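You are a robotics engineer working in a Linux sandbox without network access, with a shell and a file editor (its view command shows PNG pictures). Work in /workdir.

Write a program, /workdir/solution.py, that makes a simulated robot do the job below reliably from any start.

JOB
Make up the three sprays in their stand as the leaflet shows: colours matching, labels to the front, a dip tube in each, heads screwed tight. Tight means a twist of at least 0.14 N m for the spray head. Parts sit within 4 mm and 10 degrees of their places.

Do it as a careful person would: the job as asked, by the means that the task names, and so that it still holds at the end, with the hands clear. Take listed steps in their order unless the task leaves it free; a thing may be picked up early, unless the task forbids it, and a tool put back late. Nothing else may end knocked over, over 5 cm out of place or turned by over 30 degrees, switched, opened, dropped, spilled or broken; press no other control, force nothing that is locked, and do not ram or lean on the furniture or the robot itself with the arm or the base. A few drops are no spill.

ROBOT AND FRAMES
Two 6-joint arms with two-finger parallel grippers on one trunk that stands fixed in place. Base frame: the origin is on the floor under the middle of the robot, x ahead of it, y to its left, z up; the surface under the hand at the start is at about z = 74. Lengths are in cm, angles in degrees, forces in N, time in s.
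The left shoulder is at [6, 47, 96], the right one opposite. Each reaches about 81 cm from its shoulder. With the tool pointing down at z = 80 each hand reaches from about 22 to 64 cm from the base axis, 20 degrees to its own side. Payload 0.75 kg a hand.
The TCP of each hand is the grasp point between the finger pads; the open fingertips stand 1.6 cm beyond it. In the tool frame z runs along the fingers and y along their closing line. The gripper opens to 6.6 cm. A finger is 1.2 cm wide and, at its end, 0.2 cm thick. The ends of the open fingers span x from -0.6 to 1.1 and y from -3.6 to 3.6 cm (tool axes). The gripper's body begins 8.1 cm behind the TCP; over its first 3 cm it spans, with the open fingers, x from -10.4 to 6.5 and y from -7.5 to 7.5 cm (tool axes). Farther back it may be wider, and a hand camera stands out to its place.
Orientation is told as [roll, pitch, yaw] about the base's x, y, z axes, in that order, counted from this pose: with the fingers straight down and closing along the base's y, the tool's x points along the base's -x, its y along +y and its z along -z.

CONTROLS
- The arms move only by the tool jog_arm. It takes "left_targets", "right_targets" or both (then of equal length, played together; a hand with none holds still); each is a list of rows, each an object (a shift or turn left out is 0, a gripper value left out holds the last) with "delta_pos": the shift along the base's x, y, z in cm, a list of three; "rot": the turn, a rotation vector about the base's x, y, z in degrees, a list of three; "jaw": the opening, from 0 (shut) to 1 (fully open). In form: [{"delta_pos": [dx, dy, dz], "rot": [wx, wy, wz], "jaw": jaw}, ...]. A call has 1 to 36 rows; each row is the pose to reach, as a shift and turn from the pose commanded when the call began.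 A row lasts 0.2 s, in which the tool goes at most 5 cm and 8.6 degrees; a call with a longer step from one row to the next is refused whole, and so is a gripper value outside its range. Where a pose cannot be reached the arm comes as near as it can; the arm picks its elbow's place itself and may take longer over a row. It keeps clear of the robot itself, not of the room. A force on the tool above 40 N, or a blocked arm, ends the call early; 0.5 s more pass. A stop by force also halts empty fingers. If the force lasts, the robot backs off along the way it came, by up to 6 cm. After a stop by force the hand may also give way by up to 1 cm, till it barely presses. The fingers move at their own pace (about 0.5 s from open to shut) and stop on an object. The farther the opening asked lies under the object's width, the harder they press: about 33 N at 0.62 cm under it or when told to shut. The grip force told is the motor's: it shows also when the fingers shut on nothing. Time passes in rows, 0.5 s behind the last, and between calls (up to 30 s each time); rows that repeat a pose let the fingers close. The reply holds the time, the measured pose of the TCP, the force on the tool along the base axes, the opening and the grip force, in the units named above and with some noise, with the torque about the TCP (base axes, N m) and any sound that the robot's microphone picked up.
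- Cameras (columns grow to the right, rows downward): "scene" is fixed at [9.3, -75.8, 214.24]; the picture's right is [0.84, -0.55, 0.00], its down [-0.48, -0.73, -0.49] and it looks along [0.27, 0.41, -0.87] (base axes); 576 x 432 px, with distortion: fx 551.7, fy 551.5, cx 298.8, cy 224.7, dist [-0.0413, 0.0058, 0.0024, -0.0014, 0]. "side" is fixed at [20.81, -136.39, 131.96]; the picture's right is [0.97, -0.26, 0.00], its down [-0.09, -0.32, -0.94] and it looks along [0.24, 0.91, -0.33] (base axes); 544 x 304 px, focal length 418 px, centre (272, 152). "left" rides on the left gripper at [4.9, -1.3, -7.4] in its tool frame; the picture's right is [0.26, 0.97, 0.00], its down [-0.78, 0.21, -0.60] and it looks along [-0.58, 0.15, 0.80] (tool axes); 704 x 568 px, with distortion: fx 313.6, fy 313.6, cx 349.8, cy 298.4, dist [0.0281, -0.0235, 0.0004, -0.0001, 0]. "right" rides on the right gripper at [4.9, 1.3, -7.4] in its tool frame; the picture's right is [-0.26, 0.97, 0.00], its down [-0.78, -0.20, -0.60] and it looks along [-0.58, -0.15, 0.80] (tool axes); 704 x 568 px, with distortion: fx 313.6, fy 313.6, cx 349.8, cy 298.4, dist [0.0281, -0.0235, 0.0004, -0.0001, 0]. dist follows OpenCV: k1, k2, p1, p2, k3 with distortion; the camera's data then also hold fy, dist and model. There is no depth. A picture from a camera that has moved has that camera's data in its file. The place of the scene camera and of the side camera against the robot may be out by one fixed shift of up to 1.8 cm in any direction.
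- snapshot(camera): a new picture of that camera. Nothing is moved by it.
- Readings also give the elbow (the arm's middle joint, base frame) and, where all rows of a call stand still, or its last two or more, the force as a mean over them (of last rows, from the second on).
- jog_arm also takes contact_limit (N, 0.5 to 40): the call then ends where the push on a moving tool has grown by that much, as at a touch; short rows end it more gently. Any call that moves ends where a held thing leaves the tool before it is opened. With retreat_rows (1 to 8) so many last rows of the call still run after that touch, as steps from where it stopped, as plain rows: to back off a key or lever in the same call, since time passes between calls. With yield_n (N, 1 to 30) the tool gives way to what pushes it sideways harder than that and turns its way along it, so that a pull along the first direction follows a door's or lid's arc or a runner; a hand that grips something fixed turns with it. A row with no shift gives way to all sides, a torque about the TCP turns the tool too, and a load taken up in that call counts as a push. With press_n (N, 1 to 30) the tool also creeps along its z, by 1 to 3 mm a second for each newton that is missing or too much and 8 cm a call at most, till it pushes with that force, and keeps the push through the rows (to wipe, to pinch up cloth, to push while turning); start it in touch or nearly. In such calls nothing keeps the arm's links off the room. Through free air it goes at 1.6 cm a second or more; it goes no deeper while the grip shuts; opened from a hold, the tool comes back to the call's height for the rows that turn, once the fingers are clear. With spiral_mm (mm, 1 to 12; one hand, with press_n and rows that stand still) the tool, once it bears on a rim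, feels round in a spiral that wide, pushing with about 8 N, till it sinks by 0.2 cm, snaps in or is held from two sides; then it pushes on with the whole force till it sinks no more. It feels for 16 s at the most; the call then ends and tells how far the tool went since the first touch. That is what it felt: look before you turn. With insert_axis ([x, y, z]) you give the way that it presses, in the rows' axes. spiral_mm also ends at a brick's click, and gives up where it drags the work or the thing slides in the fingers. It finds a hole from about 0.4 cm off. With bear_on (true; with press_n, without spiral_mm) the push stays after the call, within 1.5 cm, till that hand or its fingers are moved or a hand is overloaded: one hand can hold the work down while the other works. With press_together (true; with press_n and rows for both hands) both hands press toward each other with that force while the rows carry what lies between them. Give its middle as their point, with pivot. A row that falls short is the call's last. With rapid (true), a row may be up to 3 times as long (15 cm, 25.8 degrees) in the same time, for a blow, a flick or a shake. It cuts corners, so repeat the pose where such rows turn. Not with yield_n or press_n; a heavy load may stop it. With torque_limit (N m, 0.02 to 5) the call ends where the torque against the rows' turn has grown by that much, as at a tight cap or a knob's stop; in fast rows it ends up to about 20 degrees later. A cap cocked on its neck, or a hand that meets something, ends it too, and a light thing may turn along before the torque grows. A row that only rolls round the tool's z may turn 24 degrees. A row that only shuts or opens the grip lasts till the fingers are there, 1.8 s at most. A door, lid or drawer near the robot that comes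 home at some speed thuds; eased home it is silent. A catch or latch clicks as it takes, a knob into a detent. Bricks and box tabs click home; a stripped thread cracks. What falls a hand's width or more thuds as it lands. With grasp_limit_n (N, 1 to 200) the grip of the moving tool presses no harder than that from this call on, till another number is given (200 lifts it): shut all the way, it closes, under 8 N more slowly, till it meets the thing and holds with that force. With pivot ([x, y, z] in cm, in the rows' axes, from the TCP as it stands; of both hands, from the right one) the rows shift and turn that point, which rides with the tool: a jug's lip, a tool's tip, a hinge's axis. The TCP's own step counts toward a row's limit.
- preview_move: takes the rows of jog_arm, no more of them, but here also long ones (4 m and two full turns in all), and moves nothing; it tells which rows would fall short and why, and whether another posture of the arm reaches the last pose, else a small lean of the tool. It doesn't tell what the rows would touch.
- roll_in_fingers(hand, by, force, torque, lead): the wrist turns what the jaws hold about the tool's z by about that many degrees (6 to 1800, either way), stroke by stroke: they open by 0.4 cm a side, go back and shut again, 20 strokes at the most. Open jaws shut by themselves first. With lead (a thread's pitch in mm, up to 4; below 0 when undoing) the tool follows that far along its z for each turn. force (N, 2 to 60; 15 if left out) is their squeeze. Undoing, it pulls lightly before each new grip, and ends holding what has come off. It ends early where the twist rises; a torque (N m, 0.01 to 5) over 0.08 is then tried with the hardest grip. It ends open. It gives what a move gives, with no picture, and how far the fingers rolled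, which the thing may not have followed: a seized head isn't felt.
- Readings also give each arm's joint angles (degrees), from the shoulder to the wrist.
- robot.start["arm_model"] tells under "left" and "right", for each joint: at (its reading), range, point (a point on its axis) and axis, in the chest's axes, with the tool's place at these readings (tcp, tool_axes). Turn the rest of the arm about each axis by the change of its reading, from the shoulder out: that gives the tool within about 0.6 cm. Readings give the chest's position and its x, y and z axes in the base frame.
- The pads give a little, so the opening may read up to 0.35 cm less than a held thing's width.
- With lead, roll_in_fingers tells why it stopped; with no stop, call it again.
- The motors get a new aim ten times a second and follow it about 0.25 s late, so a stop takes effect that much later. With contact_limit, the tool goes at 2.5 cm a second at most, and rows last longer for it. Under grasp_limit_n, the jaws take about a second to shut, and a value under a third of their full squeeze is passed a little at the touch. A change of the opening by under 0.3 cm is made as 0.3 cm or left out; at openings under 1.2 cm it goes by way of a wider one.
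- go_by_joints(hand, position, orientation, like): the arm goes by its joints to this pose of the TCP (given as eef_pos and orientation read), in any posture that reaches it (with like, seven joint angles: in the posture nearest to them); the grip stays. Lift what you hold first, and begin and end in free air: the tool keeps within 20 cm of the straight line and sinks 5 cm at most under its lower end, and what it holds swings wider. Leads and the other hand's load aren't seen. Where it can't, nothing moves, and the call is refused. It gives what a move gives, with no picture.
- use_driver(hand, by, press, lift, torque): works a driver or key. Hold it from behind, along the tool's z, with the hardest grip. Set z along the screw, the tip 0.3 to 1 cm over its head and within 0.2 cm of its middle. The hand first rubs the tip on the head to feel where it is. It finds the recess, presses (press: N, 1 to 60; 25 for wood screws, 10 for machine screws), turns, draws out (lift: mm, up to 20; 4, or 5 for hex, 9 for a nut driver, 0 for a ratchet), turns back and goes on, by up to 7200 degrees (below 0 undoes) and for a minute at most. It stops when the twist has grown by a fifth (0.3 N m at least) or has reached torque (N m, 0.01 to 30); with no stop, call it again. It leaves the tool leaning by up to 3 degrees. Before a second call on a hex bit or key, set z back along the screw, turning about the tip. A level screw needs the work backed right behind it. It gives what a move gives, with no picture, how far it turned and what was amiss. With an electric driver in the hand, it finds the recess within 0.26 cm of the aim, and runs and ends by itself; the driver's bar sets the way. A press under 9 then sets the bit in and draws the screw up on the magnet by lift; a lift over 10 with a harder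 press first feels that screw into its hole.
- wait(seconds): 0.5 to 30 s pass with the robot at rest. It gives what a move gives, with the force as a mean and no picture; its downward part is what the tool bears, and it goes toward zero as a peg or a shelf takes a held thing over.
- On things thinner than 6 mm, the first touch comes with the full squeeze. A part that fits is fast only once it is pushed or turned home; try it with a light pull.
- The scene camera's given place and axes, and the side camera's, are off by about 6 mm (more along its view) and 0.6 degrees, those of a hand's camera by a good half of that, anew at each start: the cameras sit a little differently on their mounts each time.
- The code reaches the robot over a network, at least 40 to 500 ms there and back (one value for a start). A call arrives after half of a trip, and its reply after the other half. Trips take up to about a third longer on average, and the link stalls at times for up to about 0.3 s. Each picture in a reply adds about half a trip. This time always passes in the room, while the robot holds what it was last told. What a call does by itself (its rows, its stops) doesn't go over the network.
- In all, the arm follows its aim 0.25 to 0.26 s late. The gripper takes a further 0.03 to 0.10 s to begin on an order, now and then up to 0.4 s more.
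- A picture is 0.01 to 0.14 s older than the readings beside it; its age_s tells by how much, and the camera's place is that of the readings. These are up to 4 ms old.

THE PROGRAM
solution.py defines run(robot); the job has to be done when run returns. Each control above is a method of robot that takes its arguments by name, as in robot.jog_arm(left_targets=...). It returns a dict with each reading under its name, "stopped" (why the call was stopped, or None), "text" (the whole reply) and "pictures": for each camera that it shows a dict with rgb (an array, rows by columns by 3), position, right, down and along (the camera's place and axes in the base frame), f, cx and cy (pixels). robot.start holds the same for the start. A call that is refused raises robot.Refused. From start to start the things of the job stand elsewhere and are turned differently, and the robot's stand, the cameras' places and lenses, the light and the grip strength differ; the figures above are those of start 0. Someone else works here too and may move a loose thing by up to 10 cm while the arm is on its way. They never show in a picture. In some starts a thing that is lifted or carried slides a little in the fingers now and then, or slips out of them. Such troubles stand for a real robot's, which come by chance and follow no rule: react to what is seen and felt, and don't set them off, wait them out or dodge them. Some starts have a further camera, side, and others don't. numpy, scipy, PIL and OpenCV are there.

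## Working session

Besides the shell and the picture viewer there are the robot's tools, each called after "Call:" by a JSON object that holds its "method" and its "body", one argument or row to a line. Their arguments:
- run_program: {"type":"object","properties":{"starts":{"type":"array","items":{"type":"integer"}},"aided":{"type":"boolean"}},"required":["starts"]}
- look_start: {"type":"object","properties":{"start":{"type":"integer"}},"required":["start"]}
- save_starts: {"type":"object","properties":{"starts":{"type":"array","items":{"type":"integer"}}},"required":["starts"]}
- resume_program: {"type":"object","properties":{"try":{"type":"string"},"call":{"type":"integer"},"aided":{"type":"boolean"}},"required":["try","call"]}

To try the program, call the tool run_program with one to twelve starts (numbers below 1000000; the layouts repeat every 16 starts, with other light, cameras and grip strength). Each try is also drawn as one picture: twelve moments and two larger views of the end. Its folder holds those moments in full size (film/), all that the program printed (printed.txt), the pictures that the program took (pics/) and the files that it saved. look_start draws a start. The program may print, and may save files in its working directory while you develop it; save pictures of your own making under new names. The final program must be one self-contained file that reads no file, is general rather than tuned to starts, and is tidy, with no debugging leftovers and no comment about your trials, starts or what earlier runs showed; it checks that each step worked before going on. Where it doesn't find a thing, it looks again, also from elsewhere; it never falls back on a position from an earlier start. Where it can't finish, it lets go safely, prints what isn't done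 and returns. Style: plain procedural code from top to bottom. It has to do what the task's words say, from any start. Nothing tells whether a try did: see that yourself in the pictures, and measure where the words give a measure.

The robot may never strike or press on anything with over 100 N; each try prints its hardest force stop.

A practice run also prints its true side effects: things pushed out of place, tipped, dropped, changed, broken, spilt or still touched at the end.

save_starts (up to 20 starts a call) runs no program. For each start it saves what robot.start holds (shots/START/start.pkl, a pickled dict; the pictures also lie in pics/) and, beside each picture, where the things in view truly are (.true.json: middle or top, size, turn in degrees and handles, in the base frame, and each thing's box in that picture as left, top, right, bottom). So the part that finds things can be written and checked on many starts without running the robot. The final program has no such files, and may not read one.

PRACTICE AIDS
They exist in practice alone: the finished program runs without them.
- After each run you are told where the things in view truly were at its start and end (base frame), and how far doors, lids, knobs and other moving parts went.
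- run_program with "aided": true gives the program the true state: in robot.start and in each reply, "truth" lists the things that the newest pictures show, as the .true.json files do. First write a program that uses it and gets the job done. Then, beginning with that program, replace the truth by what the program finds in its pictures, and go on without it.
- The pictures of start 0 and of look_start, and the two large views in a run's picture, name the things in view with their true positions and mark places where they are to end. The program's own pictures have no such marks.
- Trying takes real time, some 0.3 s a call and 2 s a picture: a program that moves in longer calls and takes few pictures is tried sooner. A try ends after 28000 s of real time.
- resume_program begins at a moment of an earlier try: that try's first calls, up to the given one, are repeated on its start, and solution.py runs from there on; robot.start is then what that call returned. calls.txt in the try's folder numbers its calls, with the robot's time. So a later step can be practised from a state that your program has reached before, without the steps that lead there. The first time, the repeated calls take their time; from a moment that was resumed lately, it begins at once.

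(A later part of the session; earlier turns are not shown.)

Call:
{"method": "run_program", "body": {
  "starts": [60,61,62,63,67,68,69,70,73,74,85,89],
  "aided": true
}}

```text
start 60: the program ran to its end; ended at 1213 s after 838 calls; force stops 0; side effects: none; picture: runs/021_start60/film.png
truly, at the start (base frame, cm): spray stand middle [47.4, -6.4, 76.1], turned -94.0 degrees; refill bottle middle [47.0, 16.2, 81.9], turned -116.0 degrees; dip tube middle [53.6, 32.1, 82.0], turned 86.0 degrees; refill bottle middle [40.7, 33.4, 81.9], turned 2.0 degrees; dip tube middle [53.0, 24.6, 82.0], turned 86.0 degrees; refill bottle middle [43.9, 25.3, 81.9], turned 1.0 degrees; dip tube middle [52.8, 17.3, 82.0], turned 86.0 degrees; spray head middle [36.4, -46.1, 79.7], turned -8.0 degrees; spray head middle [38.5, -31.1, 79.7], turned -8.0 degrees; spray head middle [39.4, -38.9, 79.7], turned -8.0 degrees; bottle and tube board middle [47.7, 25.1, 77.0], turned -94.0 degrees; spray head board middle [39.3, -38.9, 75.7], turned -98.0 degrees
truly, at the end (base frame, cm): spray stand middle [28.7, -9.1, 76.1], turned -99.0 degrees; refill bottle middle [30.4, 2.0, 82.3], turned -104.0 degrees; dip tube middle [30.3, 1.9, 83.4], turned 125.0 degrees; refill bottle middle [28.7, -9.0, 82.3], turned -104.0 degrees; dip tube middle [27.0, -20.0, 83.4], turned 16.0 degrees; refill bottle middle [27.0, -20.1, 82.3], turned -104.0 degrees; dip tube middle [28.8, -8.9, 83.4], turned -139.0 degrees; spray head middle [30.5, 2.9, 91.3], turned -102.0 degrees; spray head middle [28.8, -8.1, 91.3], turned -101.0 degrees; spray head middle [27.1, -19.3, 91.3], turned -101.0 degrees; spray head board middle [39.2, -38.9, 75.7], turned -98.0 degrees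; bottle and tube board middle [47.7, 25.1, 77.0], turned -94.0 degrees
c27 t38 TROUBLE the dip tube 3 is not to be seen
The three sprays are made up.
end t1213 cpu93 calls838 pics223

start 61: the program ran to its end; ended at 1264 s after 718 calls; force stops 0; side effects: none; picture: runs/021_start61/film.png
truly, at the start (base frame, cm): spray stand middle [42.4, -6.0, 76.1], turned -94.0 degrees; refill bottle middle [35.2, 15.5, 81.9], turned -95.0 degrees; dip tube middle [47.1, 31.2, 82.0], turned 86.0 degrees; refill bottle middle [40.0, 35.0, 81.9], turned 140.0 degrees; dip tube middle [46.6, 23.7, 82.0], turned 86.0 degrees; refill bottle middle [37.4, 24.5, 81.9], turned 1.0 degrees; dip tube middle [46.3, 16.5, 82.0], turned 86.0 degrees; spray head middle [37.8, -47.0, 79.7], turned 17.0 degrees; spray head middle [33.5, -32.5, 79.7], turned 17.0 degrees; spray head middle [37.6, -39.2, 79.7], turned 17.0 degrees; bottle and tube board middle [41.2, 24.2, 77.0], turned -94.0 degrees
truly, at the end (base frame, cm): spray stand middle [28.8, -8.7, 76.1], turned -98.0 degrees; refill bottle middle [30.3, 2.4, 82.3], turned -103.0 degrees; dip tube middle [30.2, 2.5, 83.4], turned 25.0 degrees; refill bottle middle [28.8, -8.7, 82.3], turned -103.0 degrees; dip tube middle [28.9, -8.6, 83.4], turned 87.0 degrees; refill bottle middle [27.3, -19.8, 82.3], turned -103.0 degrees; dip tube middle [27.2, -19.8, 83.4], turned 57.0 degrees; spray head middle [30.4, 3.2, 91.3], turned -98.0 degrees; spray head middle [29.0, -7.8, 91.3], turned -100.0 degrees; spray head middle [27.4, -18.9, 91.3], turned -98.0 degrees; spray head board middle [37.4, -39.2, 75.7], turned -73.0 degrees; bottle and tube board middle [41.2, 24.2, 77.0], turned -94.0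 degrees; spray leaflet middle [65.1, -44.3, 87.3], turned -100.0 degrees
The three sprays are made up.
end t1264 cpu90 calls718 pics188

start 62: the program ran to its end; ended at 1578 s after 1060 calls; force stops 0; side effects: none; picture: runs/021_start62/film.png
truly, at the start (base frame, cm): spray stand middle [45.7, -2.3, 76.1], turned 14.0 degrees; refill bottle middle [35.3, 19.7, 81.9], turned -13.0 degrees; dip tube middle [42.7, 35.8, 82.0], turned 97.0 degrees; refill bottle middle [31.1, 38.4, 81.9], turned -157.0 degrees; dip tube middle [43.6, 28.3, 82.0], turned 97.0 degrees; refill bottle middle [33.1, 31.0, 81.9], turned 98.0 degrees; dip tube middle [44.7, 21.1, 82.0], turned 97.0 degrees; spray head middle [39.6, -39.1, 79.7], turned 18.0 degrees; spray head middle [34.9, -24.6, 79.7], turned 18.0 degrees; spray head middle [39.2, -31.2, 79.7], turned 18.0 degrees; bottle and tube board middle [38.2, 27.8, 77.0], turned -83.0 degrees; spray head board middle [39.0, -31.3, 75.7], turned -72.0 degrees
truly, at the end (base frame, cm): spray stand middle [36.3, -10.1, 76.1], turned -17.0 degrees; refill bottle middle [25.6, -6.8, 82.3], turned -23.0 degrees; dip tube middle [36.3, -10.1, 83.4], turned -93.0 degrees; refill bottle middle [36.3, -10.1, 82.3], turned -23.0 degrees; dip tube middle [25.5, -6.8, 83.4], turned -130.0 degrees; refill bottle middle [47.0, -13.4, 82.3], turned -23.0 degrees; dip tube middle [47.0, -13.3, 83.4], turned -50.0 degrees; spray head middle [24.8, -6.5, 91.3], turned -18.0 degrees; spray head middle [35.5, -9.9, 91.3], turned -19.0 degrees; spray head middle [46.2, -13.2, 91.3], turned -18.0 degrees; spray head board middle [38.9, -31.3, 75.7], turned -72.0 degrees; bottle and tube board middle [38.2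, 27.8, 77.0], turned -83.0 degrees
c177 t259 TROUBLE the pink bottle did not go into its seat
c253 t358 TROUBLE the pink bottle did not go into its seat
c320 t443 TROUBLE the pink bottle did not go into its seat
c522 t724 TROUBLE the blue bottle did not go into its seat
The three sprays are made up.
end t1578 cpu127 calls1060 pics298

start 63: the program ran to its end; ended at 1582 s after 1061 calls; force stops 0; side effects: dip tube broken; picture: runs/021_start63/film.png
truly, at the start (base frame, cm): spray stand middle [42.5, -7.5, 76.1], turned -97.0 degrees; refill bottle middle [33.2, 13.5, 81.9], turned -127.0 degrees; dip tube middle [47.3, 30.1, 82.0], turned 83.0 degrees; refill bottle middle [41.2, 33.0, 81.9], turned 173.0 degrees; dip tube middle [46.4, 22.7, 82.0], turned 83.0 degrees; refill bottle middle [39.3, 23.7, 81.9], turned -59.0 degrees; dip tube middle [45.8, 15.4, 82.0], turned 83.0 degrees; spray head middle [32.5, -51.6, 79.7], turned -9.0 degrees; spray head middle [35.0, -36.6, 79.7], turned -9.0 degrees; spray head middle [35.8, -44.5, 79.7], turned -9.0 degrees; bottle and tube board middle [41.1, 23.4, 77.0], turned -97.0 degrees; spray head board middle [35.6, -44.4, 75.7], turned -99.0 degrees; spray leaflet middle [62.2, -39.3, 87.3], turned -106.0 degrees
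truly, at the end (base frame, cm): spray stand middle [28.7, -10.0, 76.1], turned -101.0 degrees; refill bottle middle [30.9, 1.1, 82.3], turned -107.0 degrees; dip tube middle [31.0, 1.2, 83.4], turned -128.0 degrees; refill bottle middle [28.7, -9.9, 82.3], turned -107.0 degrees; dip tube middle [28.6, -9.8, 83.4], turned 102.0 degrees; refill bottle middle [26.6, -20.9, 82.3], turned -107.0 degrees; dip tube middle [26.6, -20.9, 83.4], turned 87.0 degrees; spray head middle [31.1, 1.9, 91.3], turned -102.0 degrees; spray head middle [28.9, -9.1, 91.3], turned -103.0 degrees; spray head middle [26.8, -20.0, 91.3], turned -103.0 degrees; spray head board middle [35.5, -44.5, 75.7], turned -100.0 degrees; bottle and tube board middle [41.1, 23.4, 77.0], turned -97.0 degrees; spray leaflet middle [62.2, -39.3, 87.3], turned -106.0 degrees
c266 t382 TROUBLE the dip tube 3 did not go into its seat
c332 t474 TROUBLE the dip tube 3 did not go into its seat
c397 t563 TROUBLE the dip tube 3 did not go into its seat
c467 t659 TROUBLE the dip tube 3 did not go into its seat
c531 t761 TROUBLE the fingers did not close on the dip tube 3
The three sprays are made up.
end t1582 cpu124 calls1061 pics295

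start 67: the program ran to its end; ended at 1010 s after 596 calls; force stops 0; side effects: none; picture: runs/021_start67/film.png
truly, at the start (base frame, cm): spray stand middle [50.1, -2.8, 76.1], turned -87.0 degrees; refill bottle middle [47.3, 18.3, 81.9], turned -62.0 degrees; dip tube middle [50.4, 35.7, 82.0], turned 100.0 degrees; refill bottle middle [29.3, 43.6, 75.9], turned 47.0 degrees; dip tube middle [51.8, 28.3, 82.0], turned 100.0 degrees; refill bottle middle [42.7, 26.8, 81.9], turned 15.0 degrees; dip tube middle [53.3, 21.2, 82.0], turned 100.0 degrees; spray head middle [52.6, -48.5, 79.7], turned 25.0 degrees; spray head middle [46.2, -34.7, 79.7], turned 25.0 degrees; spray head middle [51.2, -40.8, 79.7], turned 25.0 degrees; bottle and tube board middle [46.5, 27.5, 77.0], turned -80.0 degrees
truly, at the end (base frame, cm): spray stand middle [33.1, -11.2, 76.1], turned -91.0 degrees; refill bottle middle [47.3, 18.3, 81.9], turned -62.0 degrees; dip tube middle [50.5, 35.7, 82.0], turned 100.0 degrees; refill bottle middle [34.5, 6.8, 78.6], turned -168.0 degrees; dip tube middle [51.8, 28.3, 82.0], turned 100.0 degrees; refill bottle middle [32.9, -22.3, 82.3], turned -91.0 degrees; dip tube middle [53.3, 21.2, 82.0], turned 100.0 degrees; spray head middle [52.6, -48.5, 79.7], turned 25.0 degrees; spray head middle [46.2, -34.7, 79.7], turned 25.0 degrees; spray head middle [51.2, -40.8, 79.7], turned 25.0 degrees; spray head board middle [51.1, -40.8, 75.7], turned -65.0 degrees; bottle and tube board middle [46.5, 27.5, 77.0], turned -80.0 degrees
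c186 t322 TROUBLE the left hand was stopped on its way
c213 t364 TROUBLE the green bottle is not to be seen
c240 t408 TROUBLE the green bottle is not to be seen
c267 t453 TROUBLE the green bottle is not to be seen
c294 t500 TROUBLE the green bottle is not to be seen
c321 t544 TROUBLE the green bottle is not to be seen
c348 t589 TROUBLE the green bottle is not to be seen
c375 t634 TROUBLE the green bottle is not to be seen
c402 t678 TROUBLE the green bottle is not to be seen
c429 t725 TROUBLE the green bottle is not to be seen
c459 t776 TROUBLE the green bottle is not where it was
c487 t822 TROUBLE the green bottle is not to be seen
c514 t868 TROUBLE the green bottle is not to be seen
c541 t915 TROUBLE the green bottle is not to be seen
c568 t960 TROUBLE the green bottle is not to be seen
c595 t1003 TROUBLE the green bottle is not to be seen
Not done: the blue bottle is not in its pocket with its label to the front; the blue bottle has no dip tube; the blue head is not screwed tight; the green bottle is not in its pocket with its label to the front; the green bottle has no dip tube; the green head is not screwed tight; the pink bottle has no dip tube; the pink head is not screwed tight.
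end t1009 cpu106 calls596 pics172

start 68: the program ran to its end; ended at 1325 s after 891 calls; force stops 0; side effects: none; picture: runs/021_start68/film.png
truly, at the start (base frame, cm): spray stand middle [53.0, 9.2, 76.1], turned 11.0 degrees; refill bottle middle [47.7, 21.5, 81.9], turned 0.0 degrees; dip tube middle [53.9, 38.4, 82.0], turned 90.0 degrees; refill bottle middle [40.7, 40.7, 81.9], turned 88.0 degrees; dip tube middle [53.9, 30.9, 82.0], turned 90.0 degrees; refill bottle middle [47.6, 28.7, 81.9], turned 59.0 degrees; dip tube middle [54.2, 23.7, 82.0], turned 90.0 degrees; spray head middle [51.0, -39.7, 79.7], turned 26.0 degrees; spray head middle [44.4, -26.0, 79.7], turned 26.0 degrees; spray head middle [49.5, -32.0, 79.7], turned 26.0 degrees; bottle and tube board middle [48.5, 31.0, 77.0], turned -90.0 degrees; spray head board middle [49.3, -32.0, 75.7], turned -64.0 degrees
truly, at the end (base frame, cm): spray stand middle [36.1, -5.2, 76.1], turned 95.0 degrees; refill bottle middle [37.1, -16.3, 82.3], turned 89.0 degrees; dip tube middle [36.0, -5.2, 83.4], turned 39.0 degrees; refill bottle middle [36.1, -5.2, 82.3], turned 89.0 degrees; dip tube middle [35.2, 6.1, 83.4], turned 74.0 degrees; refill bottle middle [35.1, 6.0, 82.3], turned 89.0 degrees; dip tube middle [37.1, -16.2, 83.4], turned -15.0 degrees; spray head middle [37.1, -17.2, 91.3], turned 92.0 degrees; spray head middle [36.1, -6.0, 91.3], turned 92.0 degrees; spray head middle [35.2, 5.2, 91.3], turned 92.0 degrees; bottle and tube board middle [48.5, 31.1, 77.0], turned -90.0 degrees; spray head board middle [49.3, -32.1, 75.7], turned -64.0 degrees
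c86 t173 TROUBLE the stand is not where it was
c465 t686 TROUBLE the fingers did not close on the dip tube 2
The three sprays are made up.
end t1325 cpu139 calls891 pics231

start 69: the program ran to its end; ended at 1248 s after 841 calls; force stops 0; side effects: dip tube broken; picture: runs/021_start69/film.png
truly, at the start (base frame, cm): spray stand middle [48.7, -3.9, 76.1], turned -82.0 degrees; refill bottle middle [27.2, 19.2, 75.9], turned -90.0 degrees; dip tube middle [47.2, 33.9, 82.0], turned 100.0 degrees; refill bottle middle [40.4, 36.4, 81.9], turned 161.0 degrees; dip tube middle [48.6, 26.5, 82.0], turned 100.0 degrees; refill bottle middle [42.9, 24.2, 81.9], turned -176.0 degrees; dip tube middle [50.1, 19.4, 82.0], turned 100.0 degrees; spray head middle [50.0, -45.4, 79.7], turned -3.0 degrees; spray head middle [50.9, -30.2, 79.7], turned -3.0 degrees; spray head middle [52.4, -37.9, 79.7], turned -3.0 degrees; bottle and tube board middle [43.3, 25.6, 77.0], turned -80.0 degrees; spray head board middle [52.3, -37.9, 75.7], turned -93.0 degrees
truly, at the end (base frame, cm): spray stand middle [35.2, -10.7, 76.1], turned -88.0 degrees; refill bottle middle [34.8, 0.6, 82.3], turned -94.0 degrees; dip tube middle [34.8, 0.5, 83.4], turned -45.0 degrees; refill bottle middle [35.2, -10.6, 82.3], turned -94.0 degrees; dip tube middle [35.3, -10.6, 83.4], turned 51.0 degrees; refill bottle middle [35.6, -21.8, 82.3], turned -94.0 degrees; dip tube middle [35.5, -21.7, 83.4], turned 56.0 degrees; spray head middle [34.8, 1.5, 91.3], turned -89.0 degrees; spray head middle [35.2, -9.7, 91.3], turned -93.0 degrees; spray head middle [35.6, -20.9, 91.3], turned -89.0 degrees; spray head board middle [52.2, -37.9, 75.7], turned -93.0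 degrees; bottle and tube board middle [43.3, 25.6, 77.0], turned -80.0 degrees
c348 t494 TROUBLE the fingers did not close on the dip tube 2
The three sprays are made up.
end t1248 cpu101 calls841 pics223

start 70: the program ran to its end; ended at 1347 s after 772 calls; force stops 0; side effects: none; picture: runs/021_start70/film.png
truly, at the start (base frame, cm): spray stand middle [44.3, -8.1, 76.1], turned -94.0 degrees; refill bottle middle [38.9, 3.8, 76.3], turned 169.0 degrees; dip tube middle [47.1, 30.7, 82.0], turned 88.0 degrees; refill bottle middle [41.0, 30.8, 81.9], turned 31.0 degrees; dip tube middle [46.8, 23.2, 82.0], turned 88.0 degrees; refill bottle middle [37.6, 23.7, 81.9], turned 3.0 degrees; dip tube middle [46.7, 15.9, 82.0], turned 88.0 degrees; spray head middle [29.8, -53.7, 79.7], turned -21.0 degrees; spray head middle [35.2, -39.5, 79.7], turned -21.0 degrees; spray head middle [34.4, -47.3, 79.7], turned -21.0 degrees; bottle and tube board middle [41.4, 23.5, 77.0], turned -92.0 degrees; spray head board middle [34.3, -47.2, 75.7], turned -111.0 degrees
truly, at the end (base frame, cm): spray stand middle [31.2, -10.8, 76.1], turned -96.0 degrees; refill bottle middle [32.5, 0.3, 82.3], turned -102.0 degrees; dip tube middle [32.5, 0.4, 83.4], turned 93.0 degrees; refill bottle middle [31.2, -10.8, 82.3], turned -102.0 degrees; dip tube middle [31.3, -10.6, 83.4], turned -73.0 degrees; refill bottle middle [30.0, -21.9, 82.3], turned -102.0 degrees; dip tube middle [30.0, -21.8, 83.4], turned 84.0 degrees; spray head middle [32.6, 1.2, 91.3], turned -98.0 degrees; spray head middle [31.3, -9.9, 91.3], turned -97.0 degrees; spray head middle [30.1, -21.0, 91.3], turned -97.0 degrees; spray head board middle [34.2, -47.2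, 75.7], turned -111.0 degrees; bottle and tube board middle [41.4, 23.5, 77.0], turned -92.0 degrees
The three sprays are made up.
end t1347 cpu90 calls772 pics202

start 73: the program ran to its end; ended at 1560 s after 1018 calls; force stops 0; side effects: none; picture: runs/021_start73/film.png
truly, at the start (base frame, cm): spray stand middle [43.2, -25.0, 76.1], turned 151.0 degrees; refill bottle middle [41.0, 1.8, 81.9], turned 25.0 degrees; dip tube middle [53.8, 16.3, 82.0], turned 85.0 degrees; refill bottle middle [44.8, 30.6, 75.9], turned -8.0 degrees; dip tube middle [53.1, 8.8, 82.0], turned 85.0 degrees; refill bottle middle [31.0, -1.0, 75.9], turned -88.0 degrees; dip tube middle [52.8, 1.6, 82.0], turned 85.0 degrees; spray head middle [37.7, -58.5, 79.7], turned 21.0 degrees; spray head middle [32.2, -44.3, 79.7], turned 21.0 degrees; spray head middle [36.8, -50.7, 79.7], turned 21.0 degrees; spray head board middle [36.7, -50.7, 75.7], turned -69.0 degrees
truly, at the end (base frame, cm): spray stand middle [41.6, -11.2, 76.1], turned 127.0 degrees; refill bottle middle [48.3, -20.1, 82.3], turned 131.0 degrees; dip tube middle [33.4, 5.8, 74.8], turned -125.0 degrees; refill bottle middle [41.7, -11.2, 82.3], turned 128.0 degrees; dip tube middle [48.2, -20.1, 83.4], turned 60.0 degrees; refill bottle middle [34.9, -2.2, 82.3], turned 128.0 degrees; dip tube middle [41.6, -11.1, 83.4], turned 20.0 degrees; spray head middle [37.7, -58.5, 79.7], turned 21.0 degrees; spray head middle [32.2, -44.3, 79.7], turned 21.0 degrees; spray head middle [36.8, -50.7, 79.7], turned 21.0 degrees; spray head board middle [36.7, -50.7, 75.7], turned -69.0 degrees
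c551 t840 TROUBLE the dip tube 2 did not stay in its place
c639 t960 TROUBLE no hand can bring the dip tube 2 to its place
c666 t1006 TROUBLE no hand can bring the dip tube 2 to its place
c693 t1051 TROUBLE no hand can bring the dip tube 2 to its place
c720 t1093 TROUBLE no hand can bring the dip tube 2 to its place
c747 t1138 TROUBLE no hand can bring the dip tube 2 to its place
c774 t1180 TROUBLE no hand can bring the dip tube 2 to its place
c801 t1221 TROUBLE no hand can bring the dip tube 2 to its place
c828 t1263 TROUBLE no hand can bring the dip tube 2 to its place
c855 t1303 TROUBLE no hand can bring the dip tube 2 to its place
c882 t1345 TROUBLE no hand can bring the dip tube 2 to its place
c909 t1388 TROUBLE no hand can bring the dip tube 2 to its place
c936 t1433 TROUBLE no hand can bring the dip tube 2 to its place
c963 t1474 TROUBLE no hand can bring the dip tube 2 to its place
c990 t1514 TROUBLE no hand can bring the dip tube 2 to its place
c1017 t1556 TROUBLE no hand can bring the dip tube 2 to its place
Not done: the blue head is not screwed tight; the green head is not screwed tight; the pink bottle has no dip tube; the pink head is not screwed tight.
end t1560 cpu169 calls1018 pics294

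start 74: the program ran to its end; ended at 1554 s after 945 calls; force stops 0; side effects: none; picture: runs/021_start74/film.png
truly, at the start (base frame, cm): spray stand middle [49.5, -0.4, 76.1], turned -84.0 degrees; refill bottle middle [28.8, 13.5, 75.9], turned -74.0 degrees; dip tube middle [48.2, 38.4, 82.0], turned 95.0 degrees; refill bottle middle [39.4, 41.5, 81.9], turned 119.0 degrees; dip tube middle [48.8, 31.0, 82.0], turned 95.0 degrees; refill bottle middle [44.2, 32.2, 81.9], turned 93.0 degrees; dip tube middle [49.6, 23.8, 82.0], turned 95.0 degrees; spray head middle [45.0, -43.1, 79.7], turned 26.0 degrees; spray head middle [38.4, -29.4, 79.7], turned 26.0 degrees; spray head middle [43.5, -35.4, 79.7], turned 26.0 degrees; bottle and tube board middle [43.4, 30.7, 77.0], turned -85.0 degrees; spray head board middle [43.4, -35.5, 75.7], turned -64.0 degrees
truly, at the end (base frame, cm): spray stand middle [40.0, -7.0, 76.1], turned -44.0 degrees; refill bottle middle [31.9, 0.8, 82.3], turned -49.0 degrees; dip tube middle [31.8, 0.7, 83.4], turned 107.0 degrees; refill bottle middle [40.0, -7.0, 82.3], turned -49.0 degrees; dip tube middle [40.0, -7.0, 83.4], turned 21.0 degrees; refill bottle middle [48.1, -14.7, 82.3], turned -49.0 degrees; dip tube middle [48.1, -14.7, 83.4], turned -165.0 degrees; spray head middle [31.3, 1.4, 91.3], turned -46.0 degrees; spray head middle [39.4, -6.4, 91.3], turned -45.0 degrees; spray head middle [47.5, -14.1, 91.3], turned -44.0 degrees; spray head board middle [43.3, -35.5, 75.7], turned -64.0 degrees; bottle and tube board middle [43.4, 30.7, 77.0], turned -85.0 degrees
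c71 t127 TROUBLE the stand is not where it was
c278 t445 TROUBLE the blue bottle is not where it was
c309 t501 TROUBLE the blue bottle is not where it was
c340 t560 TROUBLE the blue bottle is not where it was
The three sprays are made up.
end t1554 cpu119 calls945 pics247

start 85: the program ran to its end; ended at 1181 s after 821 calls; force stops 1, the hardest at 43 N; side effects: none; picture: runs/021_start85/film.png
truly, at the start (base frame, cm): spray stand middle [48.7, -3.9, 76.1], turned -82.0 degrees; refill bottle middle [27.2, 19.2, 75.9], turned -90.0 degrees; dip tube middle [47.2, 33.9, 82.0], turned 100.0 degrees; refill bottle middle [40.4, 36.4, 81.9], turned 161.0 degrees; dip tube middle [48.6, 26.5, 82.0], turned 100.0 degrees; refill bottle middle [42.9, 24.2, 81.9], turned -176.0 degrees; dip tube middle [50.1, 19.4, 82.0], turned 100.0 degrees; spray head middle [50.0, -45.4, 79.7], turned -3.0 degrees; spray head middle [50.9, -30.2, 79.7], turned -3.0 degrees; spray head middle [52.5, -37.9, 79.7], turned -3.0 degrees; bottle and tube board middle [43.2, 25.7, 77.0], turned -80.0 degrees
truly, at the end (base frame, cm): spray stand middle [35.3, -11.1, 76.1], turned -87.0 degrees; refill bottle middle [34.6, 0.1, 82.3], turned -92.0 degrees; refill bottle middle [35.3, -11.0, 82.3], turned -92.0 degrees; dip tube middle [35.3, -10.9, 83.4], turned 55.0 degrees; refill bottle middle [35.9, -22.2, 82.3], turned -92.0 degrees; dip tube middle [35.9, -22.2, 83.4], turned 56.0 degrees; spray head middle [34.6, 0.9, 91.3], turned -88.0 degrees; spray head middle [35.2, -10.1, 91.3], turned -88.0 degrees; spray head middle [35.9, -21.3, 91.3], turned -87.0 degrees; spray head board middle [52.3, -37.9, 75.7], turned -93.0 degrees;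 bottle and tube board middle [43.2, 25.7, 77.0], turned -80.0 degrees
c215 t296 TROUBLE the blue bottle slipped from the fingers
The three sprays are made up.
end t1181 cpu92 calls821 pics220

start 89: the program ran to its end; ended at 1650 s after 1035 calls; force stops 0; side effects: dip tube on the floor; picture: runs/021_start89/film.png
truly, at the start (base frame, cm): spray stand middle [43.2, -25.0, 76.1], turned 151.0 degrees; refill bottle middle [41.0, 1.8, 81.9], turned 25.0 degrees; dip tube middle [53.8, 16.3, 82.0], turned 85.0 degrees; refill bottle middle [44.6, 30.6, 75.9], turned -8.0 degrees; dip tube middle [53.1, 8.8, 82.0], turned 85.0 degrees; refill bottle middle [31.0, -0.8, 75.9], turned -88.0 degrees; dip tube middle [52.8, 1.6, 82.0], turned 85.0 degrees; spray head middle [37.7, -58.5, 79.7], turned 21.0 degrees; spray head middle [32.2, -44.3, 79.7], turned 21.0 degrees; spray head middle [36.8, -50.7, 79.7], turned 21.0 degrees; spray head board middle [36.7, -50.7, 75.7], turned -69.0 degrees
truly, at the end (base frame, cm): spray stand middle [41.4, -11.8, 76.1], turned 131.0 degrees; refill bottle middle [48.7, -20.3, 82.3], turned 134.0 degrees; dip tube middle [41.5, -11.9, 83.4], turned 125.0 degrees; refill bottle middle [41.4, -11.8, 82.3], turned 134.0 degrees; dip tube middle [48.8, -20.3, 83.4], turned 108.0 degrees; refill bottle middle [34.1, -3.4, 82.3], turned 134.0 degrees; dip tube middle [-109.5, 41.6, 0.8], turned -125.0 degrees; spray head middle [37.7, -58.5, 79.7], turned 21.0 degrees; spray head middle [32.2, -44.3, 79.7], turned 21.0 degrees; spray head middle [36.8, -50.7, 79.7], turned 21.0 degrees; spray head board middle [36.7, -50.7, 75.7], turned -69.0 degrees
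c570 t899 TROUBLE the way is out of the left arm's reach
c654 t1026 TROUBLE the dip tube 1 did not go into its seat
c695 t1096 TROUBLE the pink bottle is not where it was
c710 t1124 TROUBLE the left hand was stopped on its way
c737 t1167 TROUBLE the dip tube 1 is not to be seen
c764 t1210 TROUBLE the dip tube 1 is not to be seen
c791 t1255 TROUBLE the dip tube 1 is not to be seen
c818 t1298 TROUBLE the dip tube 1 is not to be seen
c845 t1344 TROUBLE the dip tube 1 is not to be seen
c872 t1390 TROUBLE the dip tube 1 is not to be seen
c899 t1432 TROUBLE the dip tube 1 is not to be seen
c926 t1474 TROUBLE the dip tube 1 is not to be seen
c953 t1516 TROUBLE the dip tube 1 is not to be seen
c980 t1559 TROUBLE the dip tube 1 is not to be seen
c1007 t1603 TROUBLE the dip tube 1 is not to be seen
c1034 t1645 TROUBLE the dip tube 1 is not to be seen
Not done: the blue head is not screwed tight; the green head is not screwed tight; the pink bottle has no dip tube; the pink head is not screwed tight.
end t1650 cpu159 calls1035 pics298
```

```bash
cd /workdir; cat src/p1_geom.py src/p2_shapes.py src/p3_world.py
```

```text
"""Make up three sprays in their stand: bottles first, then dip tubes, then spray heads.

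Lengths are in cm and angles in degrees. A pose is a 4 x 4 matrix.
"""
import heapq
import itertools
import math

import cv2
import numpy as np
from numpy.linalg import inv, norm
from scipy import ndimage
from scipy.spatial import ConvexHull
from scipy.spatial.distance import cdist

# ---------------------------------------------------------------- geometry

TABLE = 74.0
HANDS = ("left", "right")
OTHER = {"left": "right", "right": "left"}
SHOULDER = {"left": np.array([6.0, 47.0, 96.0]), "right": np.array([6.0, -47.0, 96.0])}
MIRROR = {"left": np.array([-1.0, 1, 1, -1, 1, -1]), "right": np.ones(6)}
UPPER_ARM, FOREARM, WRIST = math.hypot(30, 6), 30.0, 20.0
CRANK = math.degrees(math.atan2(6, 30))
JOINT_LOW = np.array([-150.0, -70, CRANK + 18, -165, 18, -170])
JOINT_HIGH = np.array([150.0, 68, 160, 165, 123, 170])
DOWN = np.diag([-1.0, 1, -1, 1])
FLANGE = np.array([[0.0, 0, 1, WRIST], [0, 1, 0, 0], [-1, 0, 0, 0], [0, 0, 0, 1]])
EYE = np.eye(4)


def shift(x=0.0, y=0.0, z=0.0):
    pose = np.eye(4)
    pose[:3, 3] = x, y, z
    return pose


def turn(axis, angle):
    """A turn about axis 0, 1 or 2; for an array of angles, an array of poses."""
    angle = np.radians(angle)
    pose = np.zeros(np.shape(angle) + (4, 4))
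    i, j = (axis + 1) % 3, (axis + 2) % 3
    pose[..., axis, axis] = pose[..., 3, 3] = 1
    pose[..., i, i] = pose[..., j, j] = np.cos(angle)
    pose[..., j, i] = np.sin(angle)
    pose[..., i, j] = -pose[..., j, i]
    return pose


def nudge(step):
    """The pose for a rotation vector followed by a shift (six numbers)."""
    pose = shift(*step[3:])
    pose[:3, :3] = cv2.Rodrigues(np.radians(np.asarray(step[:3], float)))[0]
    return pose


def rotation_vector(rotation):
    sines = np.array([rotation[2, 1] - rotation[1, 2], rotation[0, 2] - rotation[2, 0], rotation[1, 0] - rotation[0, 1]])
    if np.trace(rotation) > 2.99:
        return np.degrees(sines / 2)
    return np.degrees(cv2.Rodrigues(np.ascontiguousarray(rotation))[0][:, 0])


def difference(first, second):
    """The nudge that takes the first pose to the second, in the first one's axes."""
    pose = inv(first) @ second
    return np.r_[rotation_vector(pose[:3, :3]), pose[:3, 3]]


def adjoint(pose):
    """Takes a small nudge in the axes of pose to the axes that pose is given in."""
    rotation, out = pose[:3, :3], np.zeros((6, 6))
    out[:3, :3] = out[3:, 3:] = rotation
    out[3:, :3] = np.cross(pose[:3, 3], rotation.T).T * np.pi / 180
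    return out


def apply(pose, points):
    return np.asarray(points, float) @ pose[:3, :3].T + pose[:3, 3]


def wrap(angle):
    return (angle + 180) % 360 - 180


def flat(points):
    """Places on the table as complex numbers."""
    return points[..., 0] + 1j * points[..., 1]


def heading(vector):
    return np.degrees(np.arctan2(vector[..., 1], vector[..., 0]))


def lean(vector):
    """The angle between a unit vector and straight up."""
    return np.degrees(np.arccos(np.clip(vector[..., 2], -1, 1)))


def ramp(x, zero, one):
    return np.clip((x - zero) / (one - zero), 0, 1)


def arm_frames(hand, joints):
    """The frames of the six joints and of the tool, for one posture or an array of them."""
    q = np.moveaxis(np.asarray(joints) * MIRROR[hand], -1, 0)
    frames = [shift(*SHOULDER[hand]) @ turn(2, q[0])]
    for step in (turn(1, q[1]), shift(6, 0, 30) @ turn(1, q[2] - 90), shift(20) @ turn(0, q[3]),
                 shift(10) @ turn(1, q[4]), turn(0, q[5]), FLANGE):
        frames.append(frames[-1] @ step)
    return frames


def forward(hand, joints):
    return arm_frames(hand, joints)[-1]


def inverse(hand, pose):
    """The joint angles that put the tool at a pose or an array of poses; NaN where it is too far."""
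    wrist = pose[..., :3, 3] - WRIST * pose[..., :3, 2] - SHOULDER[hand]
    span = norm(wrist, axis=-1)
    span = np.where((span > 10) & (span < UPPER_ARM + FOREARM), span, np.nan)
    inner = np.arccos((UPPER_ARM ** 2 + span ** 2 - FOREARM ** 2) / (2 * UPPER_ARM * span))
    q1 = heading(wrist)
    q2 = np.degrees(np.arccos(wrist[..., 2] / span) - inner) - CRANK
    q3 = np.degrees(np.arccos((span ** 2 - UPPER_ARM ** 2 - FOREARM ** 2) / (2 * UPPER_ARM * FOREARM))) + CRANK
    rest = turn(1, 90 - q2 - q3) @ turn(2, -q1) @ pose @ inv(FLANGE)
    bends = (np.arctan2(rest[..., 1, 0], -rest[..., 2, 0]), np.arccos(np.clip(rest[..., 0, 0], -1, 1)),
             np.arctan2(rest[..., 0, 1], rest[..., 0, 2]))
    return np.stack([q1, q2, q3, *np.degrees(bends)], -1) * MIRROR[hand]


# ---------------------------------------------------------------- shapes
# A shape is a list of convex parts, each with the paint that its outline is recognised by.

KINDS = ("stand", "bottle", "head", "tube")
COLOURS = ("blue", "green", "pink")
PITCH = 11.2
POCKET_FLOOR, POCKET_TOP = 1.2, 4.2
BOTTLE_HEIGHT, TUBE_FLANGE = 14.2, 13.25
TUBE_SEAT = shift(z=BOTTLE_HEIGHT - TUBE_FLANGE)
HEAD_LOOSE, HEAD_TIGHT, THREAD = 13.4, 12.6, 720.0


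def part(points, paint, labelled=False):
    points = np.asarray(points, float)
    low, high = points.min(0), points.max(0)
    return {"points": points, "paint": paint, "labelled": labelled, "middle": (low + high) / 2, "half": (high - low) / 2,
            "planes": np.unique(ConvexHull(points).equations.round(5), axis=0)}


def box(xs, ys, zs):
    return np.array(list(itertools.product(xs, ys, zs)), float)


def lathe(*sections, count=32):
    """Points round the z axis; a section is (z, radius) or (z, x radius, y radius, squareness)."""
    angles = np.arange(count) * 2 * np.pi / count
    circle = np.c_[np.cos(angles), np.sin(angles)]
    rings = []
    for z, *size in sections:
        rx, ry, power = size if len(size) == 3 else (size[0], size[0], 2)
        rings.append(np.c_[np.sign(circle) * abs(circle) ** (2 / power) * (rx, ry), np.full(count, z)])
    return np.vstack(rings)


def slab(profile, half_width, radius):
    """An outline in the x-z plane, drawn out along y, with rounded edges."""
    corners = np.array(profile, float)
    sides = np.roll(corners, -1, 0) - corners
    normals = np.c_[sides[:, 1], -sides[:, 0]] / norm(sides, axis=1)[:, None]
    mitres = normals + np.roll(normals, 1, 0)
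    core = corners - radius * mitres / (mitres * normals).sum(1)[:, None]
    ball = np.delete(box(*[(-1, 0, 1)] * 3), 13, 0)
    ball *= radius / norm(ball, axis=1)[:, None]
    return np.vstack([ball + (x, y, z) for x, z in core for y in (radius - half_width, half_width - radius)])


def stand_shape():
    """x runs from the blue pocket to the pink one; the front, with the colour patches, faces -y."""
    parts = [part(box(np.linspace(-15.8, 15.8, 17), (-4, 4), (0.2, 1.05)), "grey")]
    for x, colour in zip((-PITCH, 0, PITCH), COLOURS):
        walls = np.vstack([box((-3.7, 3.7), (-2.55, 2.55), [POCKET_FLOOR]), box((-3.44, 3.44), (-2.34, 2.34), [4.15])])
        parts.append(part(walls + (x, 0, 0), "grey"))
        parts.append(part(box((x - 2.59, x + 2.59), (-2.58, -2.49), (1.87, 3.44)), colour))
    return parts


def bottle_shape(colour):
    """The origin is under the middle of the foot; the front label faces -y."""
    body = lathe((0, 2.68, 1.63, 3), (0.17, 2.94, 1.89, 3), (8.26, 2.94, 1.89, 3), (9.28, 2.67, 1.9, 2.8),
                 (11.12, 2.01, 1.79, 2.3), (12.25, 1.37))
    return [part(body, colour, True), part(lathe((12.15, 1.29), (BOTTLE_HEIGHT, 1.29)), colour)]


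def tube_shape():
    return [part(lathe((TUBE_FLANGE, 1.19), (13.41, 1.19)), "white"), part(lathe((13.41, 0.59), (14.4, 0.59), count=20), "white"),
            part(lathe((5.4, 0.26), (TUBE_FLANGE, 0.26), count=12), "white"), part(lathe((0, 0.26), (5.4, 0.26), count=12), "white")]


def head_shape(colour):
    """The origin is under the middle of the collar; the nozzle points along -x."""
    profile = [(3.7, 3.47), (2.56, 6.13), (1.75, 6.63), (-3.95, 7.0), (-3.93, 4.93), (-1.19, 3.97)]
    return [part(lathe((0, 1.72), (2.8, 1.72), (3.3, 1.26)), colour), part(lathe((3.2, 1.16), (4.4, 1.16), count=24), colour),
            part(slab(profile, 1.15, 0.36), colour),
            part(slab([(-3.9, 5.22), (-3.9, 6.72), (-5.17, 6.72), (-5.17, 5.22)], 0.74, 0.2), "white"),
            part(box((-3.9, -2.4), (-0.65, 0.65), (0.5, 4.8)), None)]


FINGER = [part([(0.83, 0, 1.5), (-0.16, 0, 1.5), (0.83, 0.16, 1.5), (-0.16, 0.16, 1.5),
                (-2.02, 0.49, -4), (1.8, 1.91, -3), (-2.02, 1.99, -4), (1.8, 0.49, -3)], "black"),
          part(lathe((0.8, 2.05), (3.8, 2.05), count=12)[:, [0, 2, 1]] + (0.9, 0, -5.55), None),
          part(np.vstack([box([0.9], (0.8, 3.8), [-5.5]), box([-3.4], (0.7, 4.5), [-7]), box([-2], (0.5, 2), [-4])]), None)]
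PALM = part(np.vstack([box((-10.4, 6.5), (-7.5, 7.5), (-8.1, -11)), box((-5, 5), (-5, 5), [-24])]), None)
DECK = part(box(np.linspace(-15, 18, 8), np.linspace(-62, 62, 32), (78, 83.5)), None)


def finger_shape(gap):
    return [{"paint": piece["paint"], "points": (piece["points"] + (0, gap / 2, 0)) * (1, side, 1),
             "planes": (piece["planes"] - np.outer(piece["planes"][:, 1], (0, 0, 0, gap / 2))) * (1, side, 1, 1)}
            for side in (-1, 1) for piece in FINGER]


def shape_of(kind, colour=None):
    if kind == "stand":
        return stand_shape()
    if kind == "tube":
        return tube_shape()
    return bottle_shape(colour) if kind == "bottle" else head_shape(colour)


def hand_balls(gap):
    """Balls (x, y, z, radius) that cover a gripper, in its tool frame."""
    fingers = [(x, side * (gap / 2 + y), z, radius) for side in (-1, 1) for x, y, z, radius in
               ((0.33, 0.1, 1.1, 0.5), (0.3, 0.3, 0.2, 0.7), (0.2, 0.6, -1.2, 1.1), (0, 1.1, -3, 1.8), (0, 1.9, -5.5, 2.6))]
    body = [(x, y, -9.6, 2.3) for x in (-9, -6, -3, 0, 2.5, 5) for y in (-6, -3, 0, 3, 6) if x > -7 or abs(y) < 4]
    return np.array(fingers + body + [(4.9, 0, -7.4, 2.3), (-7, 0, -12.5, 3), (0, 0, -13, 5), (0, 0, -17, 4), (0, 0, -20, 4)])


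def shape_balls(parts):
    """Small balls that fill the parts' bounding boxes."""
    balls = []
    for piece in parts:
        radius = min(0.8, piece["half"].min())
        spans = [np.linspace(-h, h, 1 + math.ceil(h - 0.2)) if h > 0.2 else [0] for h in piece["half"] - radius]
        balls += [(*(piece["middle"] + point), radius) for point in box(*spans)]
    return np.array(balls)


def shape_skin(parts, paint, count=150):
    """Points spread over the parts of one paint, and normals as long as the area that each stands for."""
    hulls = [ConvexHull(piece["points"]) for piece in parts if piece["paint"] == paint]
    corners = np.vstack([hull.points[hull.simplices] for hull in hulls])
    normals = np.vstack([hull.equations[:, :3] for hull in hulls])
    areas = np.cumsum(norm(np.cross(corners[:, 1] - corners[:, 0], corners[:, 2] - corners[:, 0]), axis=1) / 2)
    chosen = np.searchsorted(areas, (np.arange(count) + 0.5) / count * areas[-1])
    shares = np.random.default_rng(0).dirichlet((1, 1, 1), count)
    return (corners[chosen] * shares[:, :, None]).sum(1), normals[chosen] * areas[-1] / count


# ---------------------------------------------------------------- world model
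# Every node (arm, hand, camera, thing) has a pose in its parent and six error terms in one
# covariance matrix, so that a picture corrects the things and the arms together.

nodes = {}
state = {}
JOINT_DOUBT = (0.8, 0.6, 0.6, 3.0, 1.8, 3.2)
HAND_DOUBT = np.array([0.3, 0.3, 0.3, 0.1, 0.1, 0.12])


class Trouble(Exception):
    """A step did not work; the job looks again and goes on."""


def add_node(name, parent, pose, doubt, **more):
    if name not in nodes:
        nodes[name] = {"slot": slice(len(state["cov"]), len(state["cov"]) + 6)}
        state["cov"] = np.pad(state["cov"], (0, 6))
    nodes[name].update(more)
    reset_node(name, parent, pose, doubt)


def reset_node(name, parent, pose, doubt):
    slot = nodes[name]["slot"]
    nodes[name].update(parent=parent, pose=pose)
    state["cov"][slot] = state["cov"][:, slot] = 0
    add_doubt(name, doubt)


def add_doubt(name, doubt):
    slot = nodes[name]["slot"]
    state["cov"][slot, slot] += np.diag(np.square(doubt))


def world(name):
    return EYE if name is None else world(nodes[name]["parent"]) @ nodes[name]["pose"]


def lineage(name):
    return [] if name is None else [name] + lineage(nodes[name]["parent"])


def sensitivity(name, frame):
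    """How the error terms move a node, as a nudge in the axes of frame."""
    out = np.zeros((6, len(state["cov"])))
    for link in lineage(name):
        node = nodes[link]
        if "offset" in node:
            frames = arm_frames(node["hand"], joints(node["hand"]) + node["offset"])
            axes = [adjoint(inv(frame) @ joint)[:, axis] for joint, axis in zip(frames, (2, 1, 1, 0, 1, 0))]
            out[:, node["slot"]] = np.array(axes).T * MIRROR[node["hand"]]
        else:
            out[:, node["slot"]] = adjoint(inv(frame) @ world(link))
    return out


def relative_sensitivity(name, base):
    frame = world(name)
    return sensitivity(name, frame) - sensitivity(base, frame)


def correct(sense, prior, step, posterior):
    """Spread a measured step, whose covariance went from prior to posterior, over all nodes."""
    gain = state["cov"] @ sense.T @ inv(prior)
    change = gain @ step
    cov = state["cov"] - gain @ (prior - posterior) @ gain.T
    state["cov"] = (cov + cov.T) / 2
    for node in nodes.values():
        if "offset" in node:
            node["offset"] = node["offset"] + change[node["slot"]]
            node["pose"] = forward(node["hand"], joints(node["hand"]) + node["offset"])
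        else:
            node["pose"] = node["pose"] @ nudge(change[node["slot"]])


def constrain(name, base, pose, doubt):
    """Tell the model that a node lies at pose in base, give or take doubt."""
    sense = relative_sensitivity(name, base)
    prior = sense @ state["cov"] @ sense.T + 1e-8 * np.eye(6)
    gain = prior @ inv(prior + np.diag(np.square(doubt)))
    correct(sense, prior, gain @ difference(inv(world(base)) @ world(name), pose), prior - gain @ prior)


def reparent(name, parent):
    """Hand a node over to another parent, keeping its place and what is known of it."""
    mix = np.eye(len(state["cov"]))
    mix[nodes[name]["slot"]] = relative_sensitivity(name, parent)
    state["cov"] = mix @ state["cov"] @ mix.T
    nodes[name].update(pose=inv(world(parent)) @ world(name), parent=parent)


def remember():
    return {name: dict(node) for name, node in nodes.items()}, state["cov"].copy(), state["reading"]


def recall(memory):
    for name, node in memory[0].items():
        nodes[name].update(node)
    state.update(cov=memory[1].copy(), reading=memory[2])


def things(kind=None):
    """The things whose places are known."""
    return [name for name, node in nodes.items() if "kind" in node and kind in (None, node["kind"])
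            and all(nodes[link].get("found", True) for link in lineage(name))]


def family(name):
    return [other for other in things() if name in lineage(other)]


def held(hand):
    return next((name for name in things() if nodes[name]["parent"] == hand), None)


def joints(hand):
    return np.array(state["reading"][hand + "_joint angles"])[[0, 1, 3, 4, 5, 6]]


def finger_gap(hand):
    return state["reading"][hand + "_finger_gap"]


def take_reading(reply):
    """Follow the arms' readings; what was known of a hand's small errors fades as it moves."""
    state["reading"] = reply
    for hand in HANDS:
        arm, node = nodes[hand + " arm"], nodes[hand]
        pose = forward(hand, joints(hand) + arm["offset"])
        moved = difference(arm["pose"], pose)
        keep = math.exp(-norm(moved[:3]) / 150 - norm(moved[3:]) / 40)
        arm["pose"], node["pose"] = pose, nudge(keep * difference(EYE, node["pose"]))
        state["cov"][node["slot"]] *= keep
        state["cov"][:, node["slot"]] *= keep
        add_doubt(hand, HAND_DOUBT * math.sqrt(1 - keep ** 2))


def camera_pose(picture):
    pose = shift(*picture["position"])
    left, _, right = np.linalg.svd(np.array([picture["right"], picture["down"], picture["along"]]).T)
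    pose[:3, :3] = left @ right
    return pose


def begin(robot):
    nodes.clear()
    state.update(robot=robot, reading=robot.start, cov=np.zeros((0, 0)), slack={hand: np.zeros(6) for hand in HANDS},
                 chance=np.random.default_rng(0), heights=np.zeros(CHART_SIZE), surveys=0)
    for hand in HANDS:
        pose = forward(hand, joints(hand))
        add_node(hand + " arm", None, pose, JOINT_DOUBT, hand=hand, offset=np.zeros(6))
        add_node(hand, hand + " arm", EYE, HAND_DOUBT)
        add_node(hand + " camera", hand, inv(pose) @ camera_pose(robot.start["pictures"][hand]), (0.3,) * 6)
```

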